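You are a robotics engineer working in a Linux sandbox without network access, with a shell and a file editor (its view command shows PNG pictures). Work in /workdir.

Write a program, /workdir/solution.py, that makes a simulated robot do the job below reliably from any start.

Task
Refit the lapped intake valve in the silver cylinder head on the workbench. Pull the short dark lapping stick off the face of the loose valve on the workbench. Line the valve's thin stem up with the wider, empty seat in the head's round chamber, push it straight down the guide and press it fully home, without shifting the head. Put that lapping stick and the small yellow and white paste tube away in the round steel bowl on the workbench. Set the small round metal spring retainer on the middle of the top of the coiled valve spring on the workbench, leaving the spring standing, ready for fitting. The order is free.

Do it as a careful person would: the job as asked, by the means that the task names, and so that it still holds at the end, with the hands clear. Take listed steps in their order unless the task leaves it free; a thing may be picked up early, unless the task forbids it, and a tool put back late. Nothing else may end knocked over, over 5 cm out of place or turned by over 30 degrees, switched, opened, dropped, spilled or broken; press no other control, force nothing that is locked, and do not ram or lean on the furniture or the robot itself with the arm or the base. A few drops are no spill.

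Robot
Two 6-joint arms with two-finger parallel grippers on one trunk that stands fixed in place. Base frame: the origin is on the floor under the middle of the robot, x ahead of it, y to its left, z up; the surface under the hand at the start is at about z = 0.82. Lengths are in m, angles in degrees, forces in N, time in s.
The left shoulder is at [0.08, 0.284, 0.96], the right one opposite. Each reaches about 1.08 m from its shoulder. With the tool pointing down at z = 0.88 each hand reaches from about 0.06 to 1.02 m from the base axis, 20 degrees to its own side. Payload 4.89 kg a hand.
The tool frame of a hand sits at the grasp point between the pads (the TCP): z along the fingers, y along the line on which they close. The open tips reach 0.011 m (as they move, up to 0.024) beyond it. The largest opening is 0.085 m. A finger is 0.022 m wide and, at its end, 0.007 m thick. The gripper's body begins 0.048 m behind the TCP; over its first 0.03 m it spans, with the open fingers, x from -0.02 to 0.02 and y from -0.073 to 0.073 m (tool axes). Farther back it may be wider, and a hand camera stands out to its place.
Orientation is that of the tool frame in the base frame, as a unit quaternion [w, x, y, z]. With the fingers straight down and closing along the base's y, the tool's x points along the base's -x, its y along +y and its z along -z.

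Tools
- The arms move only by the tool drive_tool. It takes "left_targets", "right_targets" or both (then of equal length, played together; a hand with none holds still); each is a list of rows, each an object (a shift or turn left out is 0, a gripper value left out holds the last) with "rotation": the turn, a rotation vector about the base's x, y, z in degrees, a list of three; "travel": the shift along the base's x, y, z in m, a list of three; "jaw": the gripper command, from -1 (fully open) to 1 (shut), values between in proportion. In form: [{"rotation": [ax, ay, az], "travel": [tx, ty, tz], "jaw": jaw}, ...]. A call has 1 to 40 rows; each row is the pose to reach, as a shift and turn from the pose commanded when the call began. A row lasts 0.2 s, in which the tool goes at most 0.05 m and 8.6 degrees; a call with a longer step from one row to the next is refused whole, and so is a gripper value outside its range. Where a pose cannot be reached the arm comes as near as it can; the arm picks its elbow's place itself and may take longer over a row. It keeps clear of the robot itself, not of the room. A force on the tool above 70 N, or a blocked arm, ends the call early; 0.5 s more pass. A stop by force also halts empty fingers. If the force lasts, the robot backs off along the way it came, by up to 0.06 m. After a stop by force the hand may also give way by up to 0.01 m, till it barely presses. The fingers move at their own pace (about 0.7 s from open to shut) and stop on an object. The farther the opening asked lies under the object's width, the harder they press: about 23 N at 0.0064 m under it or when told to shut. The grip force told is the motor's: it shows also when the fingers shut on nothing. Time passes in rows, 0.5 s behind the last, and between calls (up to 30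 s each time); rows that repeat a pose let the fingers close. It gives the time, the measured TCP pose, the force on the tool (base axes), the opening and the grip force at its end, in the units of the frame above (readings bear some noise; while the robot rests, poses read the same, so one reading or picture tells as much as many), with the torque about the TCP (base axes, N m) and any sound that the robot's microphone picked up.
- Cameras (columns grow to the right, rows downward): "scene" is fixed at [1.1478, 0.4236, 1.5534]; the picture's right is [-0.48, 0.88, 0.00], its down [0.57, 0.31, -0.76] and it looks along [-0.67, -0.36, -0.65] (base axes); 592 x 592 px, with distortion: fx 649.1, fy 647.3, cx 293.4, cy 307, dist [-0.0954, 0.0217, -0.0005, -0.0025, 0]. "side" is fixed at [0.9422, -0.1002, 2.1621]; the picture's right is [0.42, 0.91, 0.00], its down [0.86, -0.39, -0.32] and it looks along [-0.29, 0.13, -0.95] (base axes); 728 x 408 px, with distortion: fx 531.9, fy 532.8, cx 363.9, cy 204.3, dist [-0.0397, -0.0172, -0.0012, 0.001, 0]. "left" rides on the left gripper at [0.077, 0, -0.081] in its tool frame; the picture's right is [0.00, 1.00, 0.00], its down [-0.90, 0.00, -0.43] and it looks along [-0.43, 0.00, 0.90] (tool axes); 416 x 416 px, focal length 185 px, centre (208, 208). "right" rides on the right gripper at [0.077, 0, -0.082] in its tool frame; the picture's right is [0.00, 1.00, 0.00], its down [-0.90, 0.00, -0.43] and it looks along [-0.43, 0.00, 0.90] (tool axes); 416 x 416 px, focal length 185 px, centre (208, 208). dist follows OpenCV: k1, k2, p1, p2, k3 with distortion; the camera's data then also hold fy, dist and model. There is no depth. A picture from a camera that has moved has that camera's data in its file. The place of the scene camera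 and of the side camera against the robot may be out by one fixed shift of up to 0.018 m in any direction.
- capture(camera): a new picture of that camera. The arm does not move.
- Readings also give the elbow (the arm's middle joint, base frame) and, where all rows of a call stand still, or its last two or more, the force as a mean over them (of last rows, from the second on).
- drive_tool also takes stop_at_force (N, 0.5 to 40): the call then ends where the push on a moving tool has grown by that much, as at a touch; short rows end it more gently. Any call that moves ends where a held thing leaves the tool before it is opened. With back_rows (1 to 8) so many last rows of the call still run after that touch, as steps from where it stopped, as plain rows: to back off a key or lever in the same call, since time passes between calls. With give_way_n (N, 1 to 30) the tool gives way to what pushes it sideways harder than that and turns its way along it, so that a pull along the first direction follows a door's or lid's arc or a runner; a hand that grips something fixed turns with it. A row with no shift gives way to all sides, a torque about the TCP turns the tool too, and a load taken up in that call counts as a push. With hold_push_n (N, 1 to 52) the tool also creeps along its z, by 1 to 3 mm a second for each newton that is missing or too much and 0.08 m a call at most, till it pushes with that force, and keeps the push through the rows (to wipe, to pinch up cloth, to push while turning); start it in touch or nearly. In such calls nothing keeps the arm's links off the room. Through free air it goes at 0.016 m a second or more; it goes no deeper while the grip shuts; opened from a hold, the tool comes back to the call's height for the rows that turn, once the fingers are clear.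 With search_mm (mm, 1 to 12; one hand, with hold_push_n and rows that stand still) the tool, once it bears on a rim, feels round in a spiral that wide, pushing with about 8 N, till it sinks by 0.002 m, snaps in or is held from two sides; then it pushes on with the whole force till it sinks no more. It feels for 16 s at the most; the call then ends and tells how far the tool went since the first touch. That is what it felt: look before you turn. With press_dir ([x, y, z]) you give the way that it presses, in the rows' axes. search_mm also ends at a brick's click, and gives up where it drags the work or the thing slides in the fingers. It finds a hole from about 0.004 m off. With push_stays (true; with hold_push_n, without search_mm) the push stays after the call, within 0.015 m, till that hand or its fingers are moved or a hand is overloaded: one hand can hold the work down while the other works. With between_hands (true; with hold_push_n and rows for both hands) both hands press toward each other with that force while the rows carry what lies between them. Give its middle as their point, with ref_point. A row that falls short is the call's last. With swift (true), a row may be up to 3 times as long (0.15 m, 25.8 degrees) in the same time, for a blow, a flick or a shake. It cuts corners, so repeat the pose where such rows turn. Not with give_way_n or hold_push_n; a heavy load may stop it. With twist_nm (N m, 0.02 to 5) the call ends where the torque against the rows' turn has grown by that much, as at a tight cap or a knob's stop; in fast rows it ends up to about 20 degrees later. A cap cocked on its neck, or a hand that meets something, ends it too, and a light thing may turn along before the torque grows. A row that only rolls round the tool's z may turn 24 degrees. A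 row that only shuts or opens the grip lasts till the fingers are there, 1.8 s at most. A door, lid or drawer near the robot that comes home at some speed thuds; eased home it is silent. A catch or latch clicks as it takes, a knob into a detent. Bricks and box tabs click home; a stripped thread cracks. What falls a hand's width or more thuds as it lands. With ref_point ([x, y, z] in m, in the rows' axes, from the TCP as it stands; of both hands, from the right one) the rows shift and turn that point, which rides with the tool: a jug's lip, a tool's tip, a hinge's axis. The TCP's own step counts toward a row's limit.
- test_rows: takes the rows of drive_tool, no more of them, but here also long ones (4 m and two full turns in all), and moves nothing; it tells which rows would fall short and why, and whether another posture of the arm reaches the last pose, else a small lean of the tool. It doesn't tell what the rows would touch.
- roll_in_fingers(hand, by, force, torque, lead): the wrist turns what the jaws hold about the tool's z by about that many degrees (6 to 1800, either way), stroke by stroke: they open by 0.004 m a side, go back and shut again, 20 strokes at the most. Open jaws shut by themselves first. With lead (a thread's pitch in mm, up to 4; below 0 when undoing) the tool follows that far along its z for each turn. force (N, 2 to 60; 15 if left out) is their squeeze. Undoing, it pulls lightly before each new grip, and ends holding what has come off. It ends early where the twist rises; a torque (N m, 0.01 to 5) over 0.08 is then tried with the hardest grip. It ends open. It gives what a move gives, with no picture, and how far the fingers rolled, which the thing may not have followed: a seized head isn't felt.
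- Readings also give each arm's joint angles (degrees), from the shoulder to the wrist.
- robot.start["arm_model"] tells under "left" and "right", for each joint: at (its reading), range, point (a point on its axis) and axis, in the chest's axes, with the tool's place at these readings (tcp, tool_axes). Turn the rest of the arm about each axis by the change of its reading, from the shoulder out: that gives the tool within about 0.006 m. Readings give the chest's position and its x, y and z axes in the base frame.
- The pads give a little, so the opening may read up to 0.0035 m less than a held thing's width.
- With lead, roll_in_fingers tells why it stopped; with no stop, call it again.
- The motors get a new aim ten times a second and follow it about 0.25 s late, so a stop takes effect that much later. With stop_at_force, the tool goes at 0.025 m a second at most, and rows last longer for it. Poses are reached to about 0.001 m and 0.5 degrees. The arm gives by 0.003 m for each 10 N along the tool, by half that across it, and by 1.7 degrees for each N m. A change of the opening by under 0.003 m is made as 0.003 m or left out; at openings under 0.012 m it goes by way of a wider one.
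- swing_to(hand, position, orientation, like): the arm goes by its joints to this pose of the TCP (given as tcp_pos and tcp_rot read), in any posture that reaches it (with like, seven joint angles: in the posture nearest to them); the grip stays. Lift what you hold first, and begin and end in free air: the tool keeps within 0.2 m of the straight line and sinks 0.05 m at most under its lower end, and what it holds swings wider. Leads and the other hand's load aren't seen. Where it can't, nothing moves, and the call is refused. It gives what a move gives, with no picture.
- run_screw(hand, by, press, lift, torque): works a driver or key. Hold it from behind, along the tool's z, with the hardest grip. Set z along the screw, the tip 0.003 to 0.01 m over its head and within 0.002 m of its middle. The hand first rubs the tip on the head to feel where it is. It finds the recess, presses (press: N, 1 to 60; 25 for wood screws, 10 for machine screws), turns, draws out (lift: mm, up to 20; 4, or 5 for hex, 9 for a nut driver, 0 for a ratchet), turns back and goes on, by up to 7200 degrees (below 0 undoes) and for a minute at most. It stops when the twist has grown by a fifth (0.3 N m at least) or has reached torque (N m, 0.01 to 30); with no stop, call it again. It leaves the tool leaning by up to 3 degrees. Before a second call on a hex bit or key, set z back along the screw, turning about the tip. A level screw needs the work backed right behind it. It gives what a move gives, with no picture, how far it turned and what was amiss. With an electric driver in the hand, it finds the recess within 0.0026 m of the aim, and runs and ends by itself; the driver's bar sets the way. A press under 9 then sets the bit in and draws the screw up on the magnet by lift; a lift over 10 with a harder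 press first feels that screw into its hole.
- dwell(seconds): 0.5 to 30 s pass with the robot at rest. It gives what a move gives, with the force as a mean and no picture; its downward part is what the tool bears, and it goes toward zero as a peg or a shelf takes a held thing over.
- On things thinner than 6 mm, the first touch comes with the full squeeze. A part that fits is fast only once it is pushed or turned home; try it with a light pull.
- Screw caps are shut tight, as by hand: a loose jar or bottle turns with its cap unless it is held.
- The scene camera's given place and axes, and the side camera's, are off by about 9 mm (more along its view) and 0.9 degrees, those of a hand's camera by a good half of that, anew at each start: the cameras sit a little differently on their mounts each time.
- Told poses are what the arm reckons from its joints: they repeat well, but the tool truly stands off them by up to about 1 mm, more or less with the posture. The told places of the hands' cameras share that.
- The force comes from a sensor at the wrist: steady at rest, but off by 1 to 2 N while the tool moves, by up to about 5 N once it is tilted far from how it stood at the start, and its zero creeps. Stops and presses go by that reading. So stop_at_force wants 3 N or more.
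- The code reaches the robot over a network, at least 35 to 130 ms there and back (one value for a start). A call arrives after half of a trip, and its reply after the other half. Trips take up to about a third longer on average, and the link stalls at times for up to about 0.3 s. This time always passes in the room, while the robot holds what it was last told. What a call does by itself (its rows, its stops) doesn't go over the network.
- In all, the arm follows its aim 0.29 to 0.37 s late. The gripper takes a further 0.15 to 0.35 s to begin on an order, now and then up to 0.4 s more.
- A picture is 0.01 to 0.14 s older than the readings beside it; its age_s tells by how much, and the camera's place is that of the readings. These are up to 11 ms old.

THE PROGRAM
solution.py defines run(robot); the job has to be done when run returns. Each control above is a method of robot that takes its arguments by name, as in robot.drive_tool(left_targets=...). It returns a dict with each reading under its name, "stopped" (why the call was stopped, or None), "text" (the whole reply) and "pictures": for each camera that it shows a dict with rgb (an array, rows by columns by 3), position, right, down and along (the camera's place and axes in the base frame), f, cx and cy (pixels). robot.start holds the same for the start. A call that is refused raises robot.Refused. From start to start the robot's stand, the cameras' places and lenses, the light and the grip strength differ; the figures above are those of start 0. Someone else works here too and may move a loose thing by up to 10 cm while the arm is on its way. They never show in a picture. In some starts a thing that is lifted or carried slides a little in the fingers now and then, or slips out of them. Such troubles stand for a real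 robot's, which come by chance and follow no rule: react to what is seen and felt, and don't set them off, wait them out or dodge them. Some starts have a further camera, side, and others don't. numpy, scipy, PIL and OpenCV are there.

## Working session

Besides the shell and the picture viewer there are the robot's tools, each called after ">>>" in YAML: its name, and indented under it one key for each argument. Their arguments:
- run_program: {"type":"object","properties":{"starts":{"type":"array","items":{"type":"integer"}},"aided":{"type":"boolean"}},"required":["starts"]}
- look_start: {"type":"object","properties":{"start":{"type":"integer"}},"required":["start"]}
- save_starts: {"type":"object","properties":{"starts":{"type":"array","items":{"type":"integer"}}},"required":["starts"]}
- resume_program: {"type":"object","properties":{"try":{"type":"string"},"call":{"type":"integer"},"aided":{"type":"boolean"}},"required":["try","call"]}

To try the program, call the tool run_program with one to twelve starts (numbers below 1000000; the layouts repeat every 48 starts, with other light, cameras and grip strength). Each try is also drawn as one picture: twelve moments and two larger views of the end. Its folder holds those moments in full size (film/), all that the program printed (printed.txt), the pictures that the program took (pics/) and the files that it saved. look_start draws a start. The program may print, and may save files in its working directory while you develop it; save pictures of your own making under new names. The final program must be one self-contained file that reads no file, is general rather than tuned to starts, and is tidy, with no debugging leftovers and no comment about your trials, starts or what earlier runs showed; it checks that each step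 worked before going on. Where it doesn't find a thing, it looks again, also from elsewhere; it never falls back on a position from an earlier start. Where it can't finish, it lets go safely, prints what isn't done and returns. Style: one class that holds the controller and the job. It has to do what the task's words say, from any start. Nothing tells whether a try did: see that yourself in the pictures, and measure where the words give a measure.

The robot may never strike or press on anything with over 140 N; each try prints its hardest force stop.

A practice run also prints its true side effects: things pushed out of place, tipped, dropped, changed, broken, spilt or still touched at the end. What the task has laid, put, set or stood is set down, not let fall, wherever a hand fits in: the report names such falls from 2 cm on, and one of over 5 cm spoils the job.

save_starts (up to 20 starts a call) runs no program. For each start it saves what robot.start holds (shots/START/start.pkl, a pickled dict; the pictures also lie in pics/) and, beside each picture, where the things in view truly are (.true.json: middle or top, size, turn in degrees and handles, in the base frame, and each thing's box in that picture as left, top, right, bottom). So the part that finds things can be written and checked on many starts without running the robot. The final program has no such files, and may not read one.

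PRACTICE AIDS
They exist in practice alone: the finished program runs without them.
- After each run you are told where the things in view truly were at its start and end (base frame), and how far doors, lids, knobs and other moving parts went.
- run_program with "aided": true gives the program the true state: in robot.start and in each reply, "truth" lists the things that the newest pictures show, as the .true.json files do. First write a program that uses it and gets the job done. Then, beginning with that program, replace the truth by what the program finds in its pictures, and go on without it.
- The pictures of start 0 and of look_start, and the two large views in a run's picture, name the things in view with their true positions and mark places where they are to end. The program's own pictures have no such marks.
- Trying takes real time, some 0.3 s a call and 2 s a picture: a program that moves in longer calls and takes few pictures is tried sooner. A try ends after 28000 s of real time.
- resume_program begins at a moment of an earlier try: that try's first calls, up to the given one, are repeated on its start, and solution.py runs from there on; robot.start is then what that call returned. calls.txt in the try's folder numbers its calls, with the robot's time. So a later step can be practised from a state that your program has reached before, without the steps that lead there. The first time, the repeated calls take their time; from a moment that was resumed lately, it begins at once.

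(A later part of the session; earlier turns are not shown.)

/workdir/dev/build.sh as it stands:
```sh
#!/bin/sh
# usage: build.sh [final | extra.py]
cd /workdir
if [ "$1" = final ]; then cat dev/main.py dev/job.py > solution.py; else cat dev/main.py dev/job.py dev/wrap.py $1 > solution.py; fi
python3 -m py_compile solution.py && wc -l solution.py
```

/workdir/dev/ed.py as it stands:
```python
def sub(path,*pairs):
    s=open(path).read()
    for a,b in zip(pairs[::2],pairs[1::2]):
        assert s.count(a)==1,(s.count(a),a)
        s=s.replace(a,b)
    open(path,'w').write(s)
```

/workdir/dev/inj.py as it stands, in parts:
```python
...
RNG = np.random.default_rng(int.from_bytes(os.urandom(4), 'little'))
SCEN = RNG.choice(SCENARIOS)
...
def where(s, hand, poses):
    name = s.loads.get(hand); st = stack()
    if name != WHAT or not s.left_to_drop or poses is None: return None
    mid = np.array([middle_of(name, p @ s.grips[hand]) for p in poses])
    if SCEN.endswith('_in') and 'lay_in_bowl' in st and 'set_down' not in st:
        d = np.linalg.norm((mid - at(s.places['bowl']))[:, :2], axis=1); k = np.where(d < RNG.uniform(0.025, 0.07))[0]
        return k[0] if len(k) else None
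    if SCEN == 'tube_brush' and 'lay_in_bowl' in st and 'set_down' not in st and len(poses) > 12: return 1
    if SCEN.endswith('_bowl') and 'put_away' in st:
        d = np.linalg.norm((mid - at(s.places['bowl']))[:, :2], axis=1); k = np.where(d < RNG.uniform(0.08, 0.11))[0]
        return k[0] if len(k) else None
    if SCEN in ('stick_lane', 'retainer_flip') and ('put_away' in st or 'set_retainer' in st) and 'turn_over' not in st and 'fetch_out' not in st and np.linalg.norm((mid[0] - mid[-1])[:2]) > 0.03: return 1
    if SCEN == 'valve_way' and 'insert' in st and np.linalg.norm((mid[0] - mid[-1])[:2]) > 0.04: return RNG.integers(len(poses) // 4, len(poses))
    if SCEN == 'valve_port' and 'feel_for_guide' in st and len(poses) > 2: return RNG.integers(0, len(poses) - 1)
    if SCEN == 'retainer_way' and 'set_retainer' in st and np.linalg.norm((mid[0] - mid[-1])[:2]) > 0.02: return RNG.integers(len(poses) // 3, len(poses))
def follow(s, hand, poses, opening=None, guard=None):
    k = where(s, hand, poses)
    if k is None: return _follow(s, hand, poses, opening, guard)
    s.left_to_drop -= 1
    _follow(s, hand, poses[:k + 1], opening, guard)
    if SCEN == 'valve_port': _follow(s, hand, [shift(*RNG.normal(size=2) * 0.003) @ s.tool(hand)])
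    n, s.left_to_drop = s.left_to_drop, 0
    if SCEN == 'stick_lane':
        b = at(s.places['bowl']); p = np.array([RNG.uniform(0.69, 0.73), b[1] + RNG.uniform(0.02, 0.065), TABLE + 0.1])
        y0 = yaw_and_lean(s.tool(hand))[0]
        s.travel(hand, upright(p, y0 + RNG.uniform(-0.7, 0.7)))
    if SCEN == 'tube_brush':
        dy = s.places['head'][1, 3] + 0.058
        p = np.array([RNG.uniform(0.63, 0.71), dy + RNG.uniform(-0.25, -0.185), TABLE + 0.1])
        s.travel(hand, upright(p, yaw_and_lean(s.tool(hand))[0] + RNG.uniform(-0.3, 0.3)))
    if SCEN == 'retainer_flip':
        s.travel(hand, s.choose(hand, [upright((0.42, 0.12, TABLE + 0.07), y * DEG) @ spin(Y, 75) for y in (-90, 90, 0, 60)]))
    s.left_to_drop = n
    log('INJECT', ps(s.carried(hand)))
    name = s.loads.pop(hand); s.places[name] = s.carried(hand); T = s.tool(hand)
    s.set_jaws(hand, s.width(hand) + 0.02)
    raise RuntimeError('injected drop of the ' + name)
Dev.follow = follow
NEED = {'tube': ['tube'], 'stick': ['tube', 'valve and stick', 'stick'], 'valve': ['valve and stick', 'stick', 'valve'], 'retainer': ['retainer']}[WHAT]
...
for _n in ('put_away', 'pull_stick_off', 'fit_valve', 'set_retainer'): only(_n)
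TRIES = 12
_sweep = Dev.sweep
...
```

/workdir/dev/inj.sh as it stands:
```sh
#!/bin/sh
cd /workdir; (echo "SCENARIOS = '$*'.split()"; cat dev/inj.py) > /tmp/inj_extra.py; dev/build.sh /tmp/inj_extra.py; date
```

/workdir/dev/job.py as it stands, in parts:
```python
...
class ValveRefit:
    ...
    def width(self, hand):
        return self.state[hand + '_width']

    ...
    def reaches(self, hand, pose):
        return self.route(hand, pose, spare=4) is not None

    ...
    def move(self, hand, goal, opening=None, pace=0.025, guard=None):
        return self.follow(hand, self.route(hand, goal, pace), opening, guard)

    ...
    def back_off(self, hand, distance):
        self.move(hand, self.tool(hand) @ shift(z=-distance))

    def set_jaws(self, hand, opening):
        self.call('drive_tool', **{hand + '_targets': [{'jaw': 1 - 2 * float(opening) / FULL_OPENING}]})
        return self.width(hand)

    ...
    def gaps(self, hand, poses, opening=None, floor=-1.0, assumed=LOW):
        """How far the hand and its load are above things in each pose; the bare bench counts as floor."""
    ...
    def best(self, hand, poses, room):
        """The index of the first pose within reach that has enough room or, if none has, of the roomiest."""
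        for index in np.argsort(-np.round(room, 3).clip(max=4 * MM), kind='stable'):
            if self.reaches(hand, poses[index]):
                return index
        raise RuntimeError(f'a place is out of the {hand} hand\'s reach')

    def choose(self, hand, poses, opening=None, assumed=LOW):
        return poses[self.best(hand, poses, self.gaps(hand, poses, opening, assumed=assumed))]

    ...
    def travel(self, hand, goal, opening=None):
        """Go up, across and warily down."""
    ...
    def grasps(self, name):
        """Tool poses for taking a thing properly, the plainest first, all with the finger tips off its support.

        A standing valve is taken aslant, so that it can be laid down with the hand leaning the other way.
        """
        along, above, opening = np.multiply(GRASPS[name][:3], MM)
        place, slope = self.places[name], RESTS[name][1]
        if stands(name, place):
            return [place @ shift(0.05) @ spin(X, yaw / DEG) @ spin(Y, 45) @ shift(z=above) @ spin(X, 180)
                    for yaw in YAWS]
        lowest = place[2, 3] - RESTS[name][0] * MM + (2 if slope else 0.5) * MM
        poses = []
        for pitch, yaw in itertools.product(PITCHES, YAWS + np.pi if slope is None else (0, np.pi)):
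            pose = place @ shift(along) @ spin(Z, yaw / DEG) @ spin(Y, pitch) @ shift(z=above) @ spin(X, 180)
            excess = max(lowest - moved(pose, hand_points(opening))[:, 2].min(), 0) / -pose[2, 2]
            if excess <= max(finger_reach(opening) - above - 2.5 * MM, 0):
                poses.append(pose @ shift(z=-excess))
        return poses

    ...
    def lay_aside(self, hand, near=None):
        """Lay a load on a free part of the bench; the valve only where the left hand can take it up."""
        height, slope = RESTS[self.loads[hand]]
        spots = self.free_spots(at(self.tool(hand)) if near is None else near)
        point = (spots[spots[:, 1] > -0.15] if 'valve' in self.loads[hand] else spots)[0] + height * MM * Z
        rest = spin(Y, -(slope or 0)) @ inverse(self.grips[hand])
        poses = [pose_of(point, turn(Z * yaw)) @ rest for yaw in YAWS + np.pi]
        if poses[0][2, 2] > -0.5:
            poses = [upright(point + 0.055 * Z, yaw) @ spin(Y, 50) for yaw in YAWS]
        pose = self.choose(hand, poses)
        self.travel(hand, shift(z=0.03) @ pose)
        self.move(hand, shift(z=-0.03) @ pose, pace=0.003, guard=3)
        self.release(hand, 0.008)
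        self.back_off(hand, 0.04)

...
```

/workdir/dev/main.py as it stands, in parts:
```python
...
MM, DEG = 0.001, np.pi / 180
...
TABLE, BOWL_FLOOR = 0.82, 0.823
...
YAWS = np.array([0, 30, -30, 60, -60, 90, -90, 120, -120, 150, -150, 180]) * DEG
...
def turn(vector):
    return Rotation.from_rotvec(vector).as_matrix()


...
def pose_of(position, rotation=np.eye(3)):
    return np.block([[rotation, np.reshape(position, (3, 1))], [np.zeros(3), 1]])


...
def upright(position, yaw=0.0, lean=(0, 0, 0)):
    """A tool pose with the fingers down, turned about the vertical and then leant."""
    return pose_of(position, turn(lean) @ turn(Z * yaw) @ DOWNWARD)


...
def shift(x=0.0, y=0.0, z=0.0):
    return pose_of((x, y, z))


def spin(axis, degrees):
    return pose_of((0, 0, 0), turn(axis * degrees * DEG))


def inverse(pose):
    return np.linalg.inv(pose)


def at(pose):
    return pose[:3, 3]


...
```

```bash
cd /workdir/dev; python3 - <<'E'
from ed import sub
sub('job.py',
"""            return [place @ shift(0.05) @ spin(X, yaw / DEG) @ spin(Y, 45) @ shift(z=above) @ spin(X, 180)
""", """            return [place @ shift(0.05) @ spin(X, yaw / DEG) @ spin(Y, 45) @ shift(z=above) @ spin(Y, 180)
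""")
sub('inj.py',
"""    if SCEN == 'valve_port' and""", """    if SCEN == 'valve_stand' and hand == 'left' and 'hand_over' in st and 'hold_by_stem' not in st and s.left_to_drop > 1: return 0
    if SCEN == 'valve_port' and""",
"""    s.left_to_drop = n
""", """    if SCEN == 'valve_stand':
        dy = s.places['head'][1, 3] + 0.058
        for _ in range(30):
            p = np.array([RNG.uniform(0.42, 0.72), dy + RNG.uniform(0.04, 0.17), TABLE + 0.06])
            c = [upright(p, y * DEG) @ spin(Y, 78) for y in (-90, -60, -120, -30, 0, 30, 60, 90, 120, 150, -150, 180)]
            c = [q for q in c if s.gaps(hand, [shift(z=-0.03) @ q])[0] > 0.005 and s.reaches(hand, q) and s.reaches(hand, shift(z=-0.03) @ q)]
            if c: break
        s.travel(hand, c[0]); s.move(hand, shift(z=-0.035) @ c[0], pace=0.002, guard=3)
    s.left_to_drop = n
""",
"""    s.set_jaws(hand, s.width(hand) + 0.02)
""", """    s.set_jaws(hand, s.width(hand) + 0.02)
    if SCEN == 'valve_stand': s.back_off(hand, 0.05); s.places[name] = pose_of(at(s.places[name]) + [*RNG.normal(size=2) * 0.02, 0.03])
""",
"TRIES = 12", "PATIENCE = 900")
E
cd ..; dev/inj.sh valve_stand
```

```text
1511 solution.py
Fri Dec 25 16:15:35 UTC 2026
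```

>>> run_program:
  starts: [0,1,2,3,4,5]
  aided: true

```text
start 0: the program ran to its end; ended at 516 s after 252 calls; force stops 0; side effects: bench intake valve is still touched; picture: runs/028_start0/film.png
truly, at the start (base frame, m): intake valve middle [0.585, 0.1, 0.835], turned -136.0 degrees; intake valve guide top [0.624, -0.058, 0.834], turned 15.0 degrees; lapping stick middle [0.648, 0.076, 0.829], turned -136.0 degrees; steel wash bowl middle [0.83, 0.06, 0.85], turned -90.0 degrees; valve paste tube middle [0.529, -0.22, 0.829], turned 10.0 degrees; spring retainer middle [0.43, 0.24, 0.823], turned -90.0 degrees; valve spring middle [0.55, 0.28, 0.838], turned -90.0 degrees; exhaust valve middle [0.63, -0.083, 0.867], turned 15.0 degrees; cylinder head middle [0.615, -0.069, 0.865], turned 15.0 degrees; tube cap middle [0.499, -0.22, 0.83], turned 10.0 degrees; wire brush middle [0.658, -0.309, 0.828], turned -110.0 degrees; cotton rag middle [0.578, 0.476, 0.821], its own corners [[0.47, 0.583, 0.822], [0.471, 0.367, 0.822], [0.689, 0.368, 0.821], [0.685, 0.588, 0.822]], 98% lying open; steel valve tray middle [0.75, 0.26, 0.842], turned -84.0 degrees
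truly, at the end (base frame, m): intake valve middle [0.367, 0.081, 0.855], turned -92.0 degrees; lapping stick middle [0.841, 0.042, 0.832], turned -58.0 degrees; steel wash bowl middle [0.83, 0.06, 0.85], turned -90.0 degrees; valve paste tube middle [0.529, -0.22, 0.829], turned 10.0 degrees; spring retainer middle [0.43, 0.24, 0.823], turned -90.0 degrees; valve spring middle [0.55, 0.28, 0.838], turned -90.0 degrees; bottle cap middle [0.35, -0.7, 1.019], turned -90.0 degrees; cylinder head middle [0.615, -0.069, 0.865], turned 15.0 degrees; labelled petrol bottle middle [0.35, -0.7, 0.921], turned -90.0 degrees; exhaust valve middle [0.63, -0.083, 0.867], turned 15.0 degrees; tube cap middle [0.499, -0.22, 0.83], turned 10.0 degrees; paint brush middle [0.55, -0.58, 0.827], turned -70.0 degrees; wire brush middle [0.658, -0.309, 0.828], turned -110.0 degrees; steel valve tray middle [0.75, 0.26, 0.842], turned -84.0 degrees
truly, parts that move: left workbench drawer slides from 0 (shut) to 320 (open) mm: 0 at the start, 0 to 0 on the way, 0 at the end
scenario valve_stand
t=423 Trouble: injected drop of the valve.
t=472 Trouble: a place is out of the left hand's reach.
t=475 Trouble: a place is out of the left hand's reach.
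t=478 Trouble: a place is out of the left hand's reach.
t=481 Trouble: a place is out of the left hand's reach.
t=484 Trouble: a place is out of the left hand's reach.
t=487 Trouble: a place is out of the left hand's reach.
t=491 Trouble: a place is out of the left hand's reach.
t=494 Trouble: a place is out of the left hand's reach.
t=497 Trouble: a place is out of the left hand's reach.
t=500 Trouble: a place is out of the left hand's reach.
t=504 Trouble: a place is out of the left hand's reach.
t=507 Trouble: a place is out of the left hand's reach.
t=510 Trouble: a place is out of the left hand's reach.
t=513 Trouble: a place is out of the left hand's reach.
t=516 Trouble: a place is out of the left hand's reach.
t=516 Not done: the valve is not home in the head.

start 1: the program ran to its end; ended at 450 s after 213 calls; force stops 0; side effects: bench intake valve is still touched; picture: runs/028_start1/film.png
truly, at the start (base frame, m): intake valve middle [0.585, 0.0, 0.835], turned -136.0 degrees; intake valve guide top [0.624, -0.158, 0.834], turned 15.0 degrees; lapping stick middle [0.648, -0.024, 0.829], turned -136.0 degrees; steel wash bowl middle [0.83, -0.04, 0.85], turned -90.0 degrees; valve paste tube middle [0.529, -0.32, 0.829], turned 10.0 degrees; spring retainer middle [0.43, 0.14, 0.823], turned -90.0 degrees; valve spring middle [0.55, 0.18, 0.838], turned -90.0 degrees; exhaust valve middle [0.63, -0.183, 0.867], turned 15.0 degrees; cylinder head middle [0.615, -0.169, 0.865], turned 15.0 degrees; steel valve tray middle [0.75, 0.16, 0.842], turned -84.0 degrees; tube cap middle [0.499, -0.32, 0.83], turned 10.0 degrees; cotton rag middle [0.578, 0.376, 0.821], its own corners [[0.47, 0.483, 0.822], [0.471, 0.267,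 0.822], [0.689, 0.268, 0.821], [0.685, 0.488, 0.822]], 98% lying open; wire brush middle [0.658, -0.409, 0.828], turned -110.0 degrees
truly, at the end (base frame, m): intake valve middle [0.368, 0.0, 0.856], turned -87.0 degrees; intake valve guide top [0.624, -0.158, 0.834], turned 15.0 degrees; lapping stick middle [0.838, -0.057, 0.831], turned -63.0 degrees; steel wash bowl middle [0.831, -0.041, 0.85], turned -90.0 degrees; valve paste tube middle [0.529, -0.32, 0.829], turned 10.0 degrees; spring retainer middle [0.43, 0.14, 0.823], turned -90.0 degrees; valve spring middle [0.55, 0.18, 0.838], turned -90.0 degrees; cylinder head middle [0.615, -0.169, 0.865], turned 15.0 degrees; exhaust valve middle [0.63, -0.183, 0.867], turned 15.0 degrees; tube cap middle [0.499, -0.32, 0.83], turned 10.0 degrees; labelled petrol bottle middle [0.35, -0.8, 0.921], turned -90.0 degrees; paint brush middle [0.55, -0.68, 0.827], turned -70.0 degrees; wire brush middle [0.658, -0.409, 0.828], turned -110.0 degrees; steel valve tray middle [0.75, 0.16, 0.842], turned -84.0 degrees; cotton rag middle [0.578, 0.376, 0.821], its own corners [[0.47, 0.483, 0.822], [0.471, 0.267, 0.822], [0.689, 0.268, 0.821], [0.685, 0.488, 0.822]], 98% lying open
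truly, parts that move: left workbench drawer slides from 0 (shut) to 320 (open) mm: 0 at the start, 0 to 0 on the way, 0 at the end
scenario valve_stand
t=255 Trouble: the valve and stick slipped out of the left hand.
t=353 Trouble: injected drop of the valve.
t=404 Trouble: a place is out of the left hand's reach.
t=408 Trouble: a place is out of the left hand's reach.
t=412 Trouble: a place is out of the left hand's reach.
t=415 Trouble: a place is out of the left hand's reach.
t=418 Trouble: a place is out of the left hand's reach.
t=421 Trouble: a place is out of the left hand's reach.
t=424 Trouble: a place is out of the left hand's reach.
t=428 Trouble: a place is out of the left hand's reach.
t=431 Trouble: a place is out of the left hand's reach.
t=434 Trouble: a place is out of the left hand's reach.
t=437 Trouble: a place is out of the left hand's reach.
t=440 Trouble: a place is out of the left hand's reach.
t=443 Trouble: a place is out of the left hand's reach.
t=446 Trouble: a place is out of the left hand's reach.
t=450 Trouble: a place is out of the left hand's reach.
t=450 Not done: the valve is not home in the head.

start 2: the program ran to its end; ended at 425 s after 204 calls; force stops 0; side effects: bench intake valve is still touched; picture: runs/028_start2/film.png
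truly, at the start (base frame, m): intake valve middle [0.585, 0.05, 0.835], turned -136.0 degrees; intake valve guide top [0.624, -0.108, 0.834], turned 15.0 degrees; lapping stick middle [0.648, 0.026, 0.829], turned -136.0 degrees; steel wash bowl middle [0.83, 0.01, 0.85], turned -90.0 degrees; valve paste tube middle [0.529, -0.27, 0.829], turned 10.0 degrees; spring retainer middle [0.43, 0.19, 0.823], turned -90.0 degrees; valve spring middle [0.55, 0.23, 0.838], turned -90.0 degrees; exhaust valve middle [0.63, -0.133, 0.867], turned 15.0 degrees; cylinder head middle [0.615, -0.119, 0.865], turned 15.0 degrees; tube cap middle [0.499, -0.27, 0.83], turned 10.0 degrees; steel valve tray middle [0.75, 0.21, 0.842], turned -84.0 degrees; cotton rag middle [0.578, 0.426, 0.821], its own corners [[0.47, 0.532, 0.822], [0.471, 0.317, 0.822], [0.689, 0.318, 0.821], [0.685, 0.538, 0.822]], 98% lying open; wire brush middle [0.658, -0.359, 0.828], turned -110.0 degrees
truly, at the end (base frame, m): intake valve middle [0.368, 0.06, 0.857], turned -87.0 degrees; intake valve guide top [0.624, -0.108, 0.834], turned 15.0 degrees; lapping stick middle [0.842, -0.009, 0.832], turned 119.0 degrees; steel wash bowl middle [0.83, 0.009, 0.85], turned -90.0 degrees; valve paste tube middle [0.529, -0.27, 0.829], turned 10.0 degrees; spring retainer middle [0.43, 0.19, 0.823], turned -90.0 degrees; valve spring middle [0.492, 0.261, 0.838], turned -91.0 degrees; bottle cap middle [0.35, -0.75, 1.019], turned -90.0 degrees; cylinder head middle [0.615, -0.119, 0.865], turned 15.0 degrees; exhaust valve middle [0.63, -0.133, 0.867], turned 15.0 degrees; labelled petrol bottle middle [0.35, -0.75, 0.921], turned -90.0 degrees; tube cap middle [0.499, -0.27, 0.83], turned 10.0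 degrees; paint brush middle [0.55, -0.63, 0.827], turned -70.0 degrees; wire brush middle [0.658, -0.359, 0.828], turned -110.0 degrees; steel valve tray middle [0.75, 0.21, 0.842], turned -84.0 degrees; cotton rag middle [0.578, 0.426, 0.821], its own corners [[0.47, 0.532, 0.822], [0.471, 0.317, 0.822], [0.689, 0.318, 0.821], [0.685, 0.538, 0.822]], 98% lying open
scenario valve_stand
t=328 Trouble: injected drop of the valve.
t=381 Trouble: a place is out of the left hand's reach.
t=384 Trouble: a place is out of the left hand's reach.
t=387 Trouble: a place is out of the left hand's reach.
t=391 Trouble: a place is out of the left hand's reach.
t=394 Trouble: a place is out of the left hand's reach.
t=397 Trouble: a place is out of the left hand's reach.
t=400 Trouble: a place is out of the left hand's reach.
t=404 Trouble: a place is out of the left hand's reach.
t=406 Trouble: a place is out of the left hand's reach.
t=410 Trouble: a place is out of the left hand's reach.
t=413 Trouble: a place is out of the left hand's reach.
t=416 Trouble: a place is out of the left hand's reach.
t=419 Trouble: a place is out of the left hand's reach.
t=422 Trouble: a place is out of the left hand's reach.
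t=425 Trouble: a place is out of the left hand's reach.
t=425 Not done: the valve is not home in the head.

start 3: the program ran to its end; ended at 518 s after 247 calls; force stops 0; side effects: bench intake valve is still touched; picture: runs/028_start3/film.png
truly, at the start (base frame, m): intake valve middle [0.585, 0.1, 0.835], turned -136.0 degrees; intake valve guide top [0.624, -0.058, 0.834], turned 15.0 degrees; lapping stick middle [0.648, 0.076, 0.829], turned -136.0 degrees; steel wash bowl middle [0.83, 0.06, 0.85], turned -90.0 degrees; valve paste tube middle [0.529, -0.22, 0.829], turned 10.0 degrees; spring retainer middle [0.43, 0.24, 0.823], turned -90.0 degrees; valve spring middle [0.55, 0.28, 0.838], turned -90.0 degrees; exhaust valve middle [0.63, -0.083, 0.867], turned 15.0 degrees; cylinder head middle [0.615, -0.069, 0.865], turned 15.0 degrees; tube cap middle [0.499, -0.22, 0.83], turned 10.0 degrees; cotton rag middle [0.578, 0.476, 0.821], its own corners [[0.47, 0.583, 0.822], [0.471, 0.367, 0.822], [0.689, 0.368, 0.821], [0.685, 0.588, 0.822]], 98% lying open; steel valve tray middle [0.75, 0.26, 0.842], turned -84.0 degrees
truly, at the end (base frame, m): intake valve middle [0.392, 0.14, 0.861], turned -91.0 degrees; intake valve guide top [0.624, -0.058, 0.834], turned 15.0 degrees; lapping stick middle [0.841, 0.042, 0.832], turned 124.0 degrees; steel wash bowl middle [0.831, 0.057, 0.85], turned -89.0 degrees; valve paste tube middle [0.529, -0.22, 0.829], turned 10.0 degrees; spring retainer middle [0.43, 0.24, 0.823], turned -90.0 degrees; valve spring middle [0.55, 0.28, 0.838], turned -90.0 degrees; bottle cap middle [0.35, -0.7, 1.019], turned -90.0 degrees; labelled petrol bottle middle [0.35, -0.7, 0.921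], turned -90.0 degrees; cylinder head middle [0.615, -0.069, 0.865], turned 15.0 degrees; exhaust valve middle [0.63, -0.083, 0.867], turned 15.0 degrees; paint brush middle [0.55, -0.58, 0.827], turned -70.0 degrees; tube cap middle [0.499, -0.22, 0.83], turned 10.0 degrees; cotton rag middle [0.578, 0.476, 0.821], its own corners [[0.47, 0.583, 0.822], [0.471, 0.367, 0.822], [0.689, 0.368, 0.821], [0.685, 0.588, 0.822]], 98% lying open; steel valve tray middle [0.75, 0.26, 0.842], turned -84.0 degrees; wire brush middle [0.658, -0.309, 0.828], turned -110.0 degrees
truly, parts that move: left workbench drawer slides from 0 (shut) to 320 (open) mm: 0 at the start, 0 to 0 on the way, 0 at the end
scenario valve_stand
t=265 Trouble: the valve and stick slipped out of the left hand.
t=361 Trouble: injected drop of the valve.
t=404 Trouble: the valve slipped out of the left hand.
t=438 Trouble: the valve slipped out of the left hand.
t=482 Trouble: a place is out of the left hand's reach.
t=485 Trouble: a place is out of the left hand's reach.
t=488 Trouble: a place is out of the left hand's reach.
t=491 Trouble: a place is out of the left hand's reach.
t=494 Trouble: a place is out of the left hand's reach.
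t=497 Trouble: a place is out of the left hand's reach.
t=500 Trouble: a place is out of the left hand's reach.
t=503 Trouble: a place is out of the left hand's reach.
t=506 Trouble: a place is out of the left hand's reach.
t=509 Trouble: a place is out of the left hand's reach.
t=512 Trouble: a place is out of the left hand's reach.
t=515 Trouble: a place is out of the left hand's reach.
t=518 Trouble: a place is out of the left hand's reach.
t=518 Not done: the valve is not home in the head.

start 4: the program ran to its end; ended at 423 s after 197 calls; force stops 0; side effects: bench intake valve is still touched; picture: runs/028_start4/film.png
truly, at the start (base frame, m): intake valve middle [0.585, 0.0, 0.835], turned -136.0 degrees; lapping stick middle [0.648, -0.024, 0.829], turned -136.0 degrees; steel wash bowl middle [0.83, -0.04, 0.85], turned -90.0 degrees; valve paste tube middle [0.529, -0.32, 0.829], turned 10.0 degrees; spring retainer middle [0.43, 0.14, 0.823], turned -90.0 degrees; valve spring middle [0.55, 0.18, 0.838], turned -90.0 degrees; exhaust valve middle [0.63, -0.183, 0.867], turned 15.0 degrees; cylinder head middle [0.615, -0.169, 0.865], turned 15.0 degrees; tube cap middle [0.499, -0.32, 0.83], turned 10.0 degrees; wire brush middle [0.658, -0.409, 0.828], turned -110.0 degrees; steel valve tray middle [0.75, 0.16, 0.842], turned -84.0 degrees; cotton rag middle [0.578, 0.376, 0.821], its own corners [[0.47, 0.482, 0.822], [0.471, 0.267, 0.822], [0.689, 0.268, 0.821], [0.685, 0.488, 0.822]], 98% lying open
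truly, at the end (base frame, m): intake valve middle [0.367, -0.02, 0.857], turned -87.0 degrees; lapping stick middle [0.838, -0.059, 0.832], turned -63.0 degrees; steel wash bowl middle [0.83, -0.04, 0.85], turned -90.0 degrees; valve paste tube middle [0.529, -0.32, 0.829], turned 10.0 degrees; spring retainer middle [0.43, 0.14, 0.823], turned -90.0 degrees; valve spring middle [0.55, 0.18, 0.838], turned -90.0 degrees; cylinder head middle [0.615, -0.169, 0.865], turned 15.0 degrees; bottle cap middle [0.35, -0.8, 1.019], turned -90.0 degrees; exhaust valve middle [0.63, -0.183, 0.867], turned 15.0 degrees; tube cap middle [0.499, -0.32, 0.83], turned 10.0 degrees; labelled petrol bottle middle [0.35, -0.8, 0.921], turned -90.0 degrees; paint brush middle [0.55, -0.68, 0.827], turned -70.0 degrees; wire brush middle [0.658, -0.409, 0.828], turned -110.0 degrees; steel valve tray middle [0.75, 0.16, 0.842], turned -84.0 degrees
truly, parts that move: right workbench drawer slides from 0 (shut) to 320 (open) mm: 0 at the start, 0 to 0 on the way, 0 at the end; left workbench drawer slides from 0 (shut) to 320 (open) mm: 0 at the start, 0 to 0 on the way, 0 at the end
scenario valve_stand
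t=321 Trouble: injected drop of the valve.
t=376 Trouble: a place is out of the left hand's reach.
t=380 Trouble: a place is out of the left hand's reach.
t=383 Trouble: a place is out of the left hand's reach.
t=386 Trouble: a place is out of the left hand's reach.
t=390 Trouble: a place is out of the left hand's reach.
t=393 Trouble: a place is out of the left hand's reach.
t=396 Trouble: a place is out of the left hand's reach.
t=400 Trouble: a place is out of the left hand's reach.
t=403 Trouble: a place is out of the left hand's reach.
t=406 Trouble: a place is out of the left hand's reach.
t=409 Trouble: a place is out of the left hand's reach.
t=413 Trouble: a place is out of the left hand's reach.
t=416 Trouble: a place is out of the left hand's reach.
t=419 Trouble: a place is out of the left hand's reach.
t=423 Trouble: a place is out of the left hand's reach.
t=423 Not done: the valve is not home in the head.

start 5: the program ran to its end; ended at 420 s after 196 calls; force stops 0; side effects: bench intake valve is still touched; picture: runs/028_start5/film.png
truly, at the start (base frame, m): intake valve middle [0.585, 0.05, 0.835], turned -136.0 degrees; intake valve guide top [0.624, -0.108, 0.834], turned 15.0 degrees; lapping stick middle [0.648, 0.026, 0.829], turned -136.0 degrees; steel wash bowl middle [0.83, 0.01, 0.85], turned -90.0 degrees; valve paste tube middle [0.529, -0.27, 0.829], turned 10.0 degrees; spring retainer middle [0.43, 0.19, 0.823], turned -90.0 degrees; valve spring middle [0.55, 0.23, 0.838], turned -90.0 degrees; exhaust valve middle [0.63, -0.133, 0.867], turned 15.0 degrees; cylinder head middle [0.615, -0.119, 0.865], turned 15.0 degrees; tube cap middle [0.499, -0.27, 0.83], turned 10.0 degrees; cotton rag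 middle [0.578, 0.426, 0.821], its own corners [[0.47, 0.532, 0.822], [0.471, 0.317, 0.822], [0.689, 0.318, 0.821], [0.685, 0.538, 0.822]], 98% lying open; steel valve tray middle [0.75, 0.21, 0.842], turned -84.0 degrees; wire brush middle [0.658, -0.359, 0.828], turned -110.0 degrees
truly, at the end (base frame, m): intake valve middle [0.367, 0.08, 0.857], turned -92.0 degrees; intake valve guide top [0.624, -0.108, 0.834], turned 15.0 degrees; lapping stick middle [0.84, -0.008, 0.832], turned 119.0 degrees; steel wash bowl middle [0.83, 0.009, 0.85], turned -90.0 degrees; valve paste tube middle [0.529, -0.27, 0.829], turned 10.0 degrees; spring retainer middle [0.43, 0.19, 0.823], turned -90.0 degrees; valve spring middle [0.55, 0.23, 0.838], turned -90.0 degrees; bottle cap middle [0.35, -0.75, 1.019], turned -90.0 degrees; cylinder head middle [0.615, -0.119, 0.865], turned 15.0 degrees; labelled petrol bottle middle [0.35, -0.75, 0.921], turned -90.0 degrees; exhaust valve middle [0.63, -0.133, 0.867], turned 15.0 degrees; paint brush middle [0.55, -0.63, 0.827], turned -70.0 degrees; tube cap middle [0.499, -0.27, 0.83], turned 10.0 degrees; cotton rag middle [0.578, 0.426, 0.821], its own corners [[0.47, 0.532, 0.822], [0.471, 0.317, 0.822], [0.689, 0.318, 0.821], [0.685, 0.538, 0.822]], 98% lying open; wire brush middle [0.658, -0.359, 0.828], turned -110.0 degrees; steel valve tray middle [0.75, 0.21, 0.842], turned -84.0 degrees
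truly, parts that move: right workbench drawer slides from 0 (shut) to 320 (open) mm: 0 at the start, 0 to 0 on the way, 0 at the end; left workbench drawer slides from 0 (shut) to 320 (open) mm: 0 at the start, 0 to 0 on the way, 0 at the end
scenario valve_stand
t=323 Trouble: injected drop of the valve.
t=375 Trouble: a place is out of the left hand's reach.
t=378 Trouble: a place is out of the left hand's reach.
t=382 Trouble: a place is out of the left hand's reach.
t=385 Trouble: a place is out of the left hand's reach.
t=388 Trouble: a place is out of the left hand's reach.
t=391 Trouble: a place is out of the left hand's reach.
t=394 Trouble: a place is out of the left hand's reach.
t=398 Trouble: a place is out of the left hand's reach.
t=401 Trouble: a place is out of the left hand's reach.
t=404 Trouble: a place is out of the left hand's reach.
t=407 Trouble: a place is out of the left hand's reach.
t=411 Trouble: a place is out of the left hand's reach.
t=414 Trouble: a place is out of the left hand's reach.
t=417 Trouble: a place is out of the left hand's reach.
t=420 Trouble: a place is out of the left hand's reach.
t=420 Not done: the valve is not home in the head.
```

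```bash
cd /workdir; for s in 0 3; do echo == $s; grep -n -A48 INJECT runs/028_start$s/log.txt | cut -c1-190 | head -90; done; grep -A200 "slipped" runs/028_start3/log.txt | tail -n 60 | head -5
```

```text
== 0
212:INJECT [428.7  79.6 824.6] yaw 91
213-   #186 jaws left 24.9 -> 24.8 F [1.1, -0.8, -1.2]
214-   #187 t=423 L [429.2  21.9 865.5] yaw -90 lean 78 e [-0.4 -0.1  0.6] F [1.2, -0.2, -1.1] w 24.8  back_off
215-PRINT Trouble: injected drop of the valve.
216-clear_hands
217-   #188 t=424 L [429.3 -17.2 873.8] yaw -90 lean 78 e [ 0.1  0.  -0.1] F [1.4, -0.8, -0.6] w 24.8  back_off<attempt
218-   #189 t=426 L [429.3 -17.2 908. ] yaw -90 lean 78 e [ 0.   0.  -0.4] F [1.1, -0.5, -0.8] w 24.8  travel<park
219-   #190 t=430 L [ 400.1  500.1 1150.3] yaw 0 lean 0 e [0.1 0.1 0.3] F [-0.3, 0.5, -0.4] w 24.8  travel<park
220-fit_valve valve
221-seated
222-find head right
223-   #191 t=434 R [ 699.4  -57.3 1010.4] yaw -0 lean 0 e [-0.4  0.5  0.4] F [-0.5, 0.0, -0.2] w 13.5  travel<look_down
224-      MOVED intake valve [0.547, 0.166, 0.852] -> [0.429, 0.079, 0.854] 101.0 180
225-      pic 041 right
226-      spot head 41 1.06 [622.9 -57.8 910. ] yaw 15 | 0.38 [637. -66. 910.] yaw -73
227-   found head [622.9 -57.8 910. ] yaw 15
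228-      fit seated 0.16 d [-3.8 -2.5  0. ] rot [ 0.  0. -0.]
229-   -> False
230-hand_over
231-pick_up valve left
232-fallen_on_head valve
233-   -> False
234-find valve left
235-   #194 t=440 R [ 399.7 -499.5 1148.8] yaw 0 lean 0 e [-0.3  0.5 -1.2] F [-0.7, 0.2, -0.5] w 13.5  travel<park
236-   #195 t=443 L [ 519.1  111.3 1019.8] yaw 0 lean 0 e [-0.2 -0.4 -0.1] F [-0.4, 1.2, -0.1] w 24.8  travel<look_down
237-   #196 t=448 L [520.  111.9 924.8] yaw 0 lean 0 e [ 0.7  0.2 -0.2] F [-0.8, 0.9, 0.0] w 24.8  travel<look_down
238-      pic 042 left
239-      spot valve 42 0.76 [428.3  79.2 821. ] yaw 128 | 0.34 [503.6 129.6 832.5] yaw -87
240-   #199 t=451 L [505.3  79.2 925.2] yaw -0 lean 0 e [ 0.1 -0.1  0.2] F [-0.4, 0.9, 0.2] w 24.8  travel<look_down
241-      pic 043 left
242-      spot valve 43 0.82 [428.3  78.8 821. ] yaw 164 | 0.41 [435.4  82.6 821. ] yaw -157
243-   found valve [428.3  78.8 821. ] yaw 164
244-take left valve
245-   #202 t=456 L [389.3  79.7 909.5] yaw -0 lean 46 e [0.3 0.6 0.8] F [0.4, 2.7, -1.1] w 21.9  travel<take
246-      pic 044 left
247-      fit <genexpr> 0.76 d [-1.4 -0.4  0. ] rot [-0.  0.  0.]
248-   #205 t=460 L [417.1  78.5 881. ] yaw -0 lean 46 e [-0.5 -0.5  0.2] F [-1.0, 2.0, -0.5] w 21.9  take<g
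249-   #206 jaws left 0.0 -> 4.9 F [-1.4, 2.0, -0.8]
250-lay_aside left
251-   #207 t=463 L [416.6  79.1 905.2] yaw -0 lean 46 e [-0.4  0.7 -0.5] F [-0.7, 1.9, -1.5] w 4.9  travel<lay_aside
252-   #209 t=470 L [359.5  79.6 906.2] yaw -180 lean 54 e [ 0.5 -0.5  0.5] F [0.5, 3.1, -1.4] w 4.9  travel<lay_aside
253-   #210 t=472 L [358.9  80.2 862.9] yaw 180 lean 54 e [-0.1  0.1 -0.4] F [-0.7, 2.5, -0.6] w 4.9  travel<lay_aside
254-PRINT Trouble: a place is out of the left hand's reach.
255-clear_hands
256-fit_valve valve
257-hand_over
258-lay_aside left
259-   #211 t=473 L [359.1  80.  868. ] yaw 180 lean 54 e [ 0.2 -0.2 -0.1] F [-0.5, 2.7, -1.5] w 4.9  travel<lay_aside
260-   #212 t=474 L [339.3  80.5 867.8] yaw 179 lean 54 e [ 0.3  0.4 -0.3] F [0.2, 2.3, -0.6] w 4.9  travel<lay_aside
== 3
195:INJECT [429.1  91.7 826. ] yaw 89
196-   #150 jaws left 24.7 -> 24.8 F [-0.1, 2.3, -1.5]
197-   #151 t=361 L [429.5  33.7 867.6] yaw -90 lean 78 e [ 0.1 -0.7  0.1] F [0.8, 2.8, -0.8] w 24.8  back_off
198-PRINT Trouble: injected drop of the valve.
199-clear_hands
200-   #152 t=362 L [429.2  -5.5 875.5] yaw -90 lean 78 e [-0.4 -0.1 -0.5] F [0.1, 2.7, -1.5] w 24.8  back_off<attempt
201-   #153 t=363 L [429.4  -5.3 892.5] yaw -90 lean 78 e [0.2 0.2 0.7] F [0.0, 2.4, -2.5] w 24.8  travel<park
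202-   #154 t=368 L [ 400.7  499.8 1149.6] yaw 0 lean 0 e [ 0.7 -0.2 -0.4] F [0.9, -0.5, 0.1] w 24.8  travel<park
203-fit_valve valve
204-seated
205-find head right
206-   #155 t=371 R [ 700.2  -57.1 1009.9] yaw 0 lean 0 e [-0.   0.4 -0.1] F [0.6, 0.2, 0.2] w 13.9  travel<look_down
207-      MOVED intake valve [0.548, 0.166, 0.853] -> [0.429, 0.091, 0.854] 146.0 180
208-      pic 032 right
209-      spot head 32 1.14 [623.3 -57.3 910. ] yaw 15 | 0.39 [637.3 -65.6 910. ] yaw -73
210-   found head [623.3 -57.3 910. ] yaw 15
211-      fit seated 0.20 d [-4.4 -2.7  0. ] rot [ 0.  0. -0.]
212-   -> False
213-hand_over
214-pick_up valve left
215-fallen_on_head valve
216-   -> False
217-find valve left
218-   #158 t=377 R [ 399.6 -499.6 1149.6] yaw 0 lean 0 e [-0.4  0.4 -0.4] F [0.6, -0.1, -0.6] w 13.9  travel<park
219-   #159 t=382 L [ 571.2   64.9 1019.8] yaw 0 lean 0 e [-0.2  1.4 -0.2] F [0.5, -0.2, -0.4] w 24.8  travel<look_down
220-   #160 t=387 L [570.9  62.9 925.8] yaw -0 lean 0 e [-0.5 -0.6  0.8] F [0.7, 0.5, 0.3] w 24.8  travel<look_down
221-      pic 033 left
222-      spot valve 33 0.59 [428.7  90.9 821. ] yaw -43 | 0.36 [507.4 124.4 832.1] yaw -89
223-   #163 t=390 L [510.3  86.2 924.6] yaw 0 lean 1 e [-0.2 -0.3 -0.4] F [0.5, -0.1, 0.3] w 24.8  travel<look_down
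224-      pic 034 left
225-      spot valve 34 0.84 [428.6  90.9 821. ] yaw -134 | 0.32 [502.7  37.1 832.3] yaw 86
226-   found valve [428.6  90.9 821. ] yaw -134
227-take left valve
228-   #166 t=395 L [389.8  90.6 909.2] yaw -0 lean 46 e [-0.1  0.3  0.3] F [1.4, 0.7, 1.1] w 22.0  travel<take
229-      pic 035 left
230-      fit <genexpr> 0.76 d [-1.7  0.2  0. ] rot [0.  0.  0.5]
231-   #169 t=399 L [418.5  90.4 880.5] yaw -0 lean 45 e [ 0.2 -0.1 -0.3] F [1.0, 0.6, 1.7] w 22.0  take<g
232-   #170 jaws left 0.0 -> 4.7 F [0.8, 0.9, 1.2]
233-lay_aside left
234-   #171 t=402 L [418.4  90.8 905.8] yaw -0 lean 45 e [-0.1  0.3  0.4] F [1.0, 0.7, 0.7] w 4.7  travel<lay_aside
235-      TEXT ['stopped in row 8 (left hand): the held thing left the tool; the commanded pose is now the measured one']
236-PRINT Trouble: the valve slipped out of the left hand.
237-clear_hands
238-   #173 t=405 L [372.2  92.6 931.3] yaw -49 lean 48 e [-0.  -0.  -0.6] F [1.3, 0.9, 0.4] w 0.0  back_off<attempt
239-   #174 t=408 L [ 399.9  500.  1151.3] yaw -0 lean 0 e [-0.1  0.   1.3] F [0.8, 0.1, -0.3] w 0.0  travel<park
240-fit_valve valve
241-seated
242-find head right
243-   #175 t=412 R [ 700.3  -57.7 1010. ] yaw 0 lean 0 e [ 0.  -0.4  0. ] F [0.7, -0.5, -0.1] w 13.9  travel<look_down
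   #223 t=494 L [339.7 140.1 863.2] yaw 180 lean 54 e [0.4 0.1 0.1] F [1.4, 0.2, 0.7] w 4.7  travel<lay_aside
PRINT Trouble: a place is out of the left hand's reach.
clear_hands
fit_valve valve
hand_over
```

```bash
cd /workdir/dev; python3 - <<'E'
from ed import sub
sub('job.py',
"""        point = (spots[spots[:, 1] > -0.15] if 'valve' in self.loads[hand] else spots)[0] + height * MM * Z
        rest = spin(Y, -(slope or 0)) @ inverse(self.grips[hand])
        poses = [pose_of(point, turn(Z * yaw)) @ rest for yaw in YAWS + np.pi]
        if poses[0][2, 2] > -0.5:
            poses = [upright(point + 0.055 * Z, yaw) @ spin(Y, 50) for yaw in YAWS]
        pose = self.choose(hand, poses)
        self.travel(hand, shift(z=0.03) @ pose)
        self.move(hand, shift(z=-0.03) @ pose, pace=0.003, guard=3)
""", """        spots = (spots[spots[:, 1] > -0.15] if 'valve' in self.loads[hand] else spots)[:6] + height * MM * Z
        rest = spin(Y, -(slope or 0)) @ inverse(self.grips[hand])
        if rest[2, 2] > -0.5:
            rest = upright(0.055 * Z, np.pi) @ spin(Y, 50)
        poses = [pose_of(point, turn(Z * yaw)) @ rest for point in spots for yaw in YAWS + np.pi]
        lowest = [shift(z=-0.03) @ pose for pose in poses]
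        index = self.best(hand, lowest, self.gaps(hand, poses))
        self.travel(hand, shift(z=0.03) @ poses[index])
        self.move(hand, lowest[index], pace=0.003, guard=3)
""")
E
cd ..; dev/inj.sh valve_stand
```

```text
1512 solution.py
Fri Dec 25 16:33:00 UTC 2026
```

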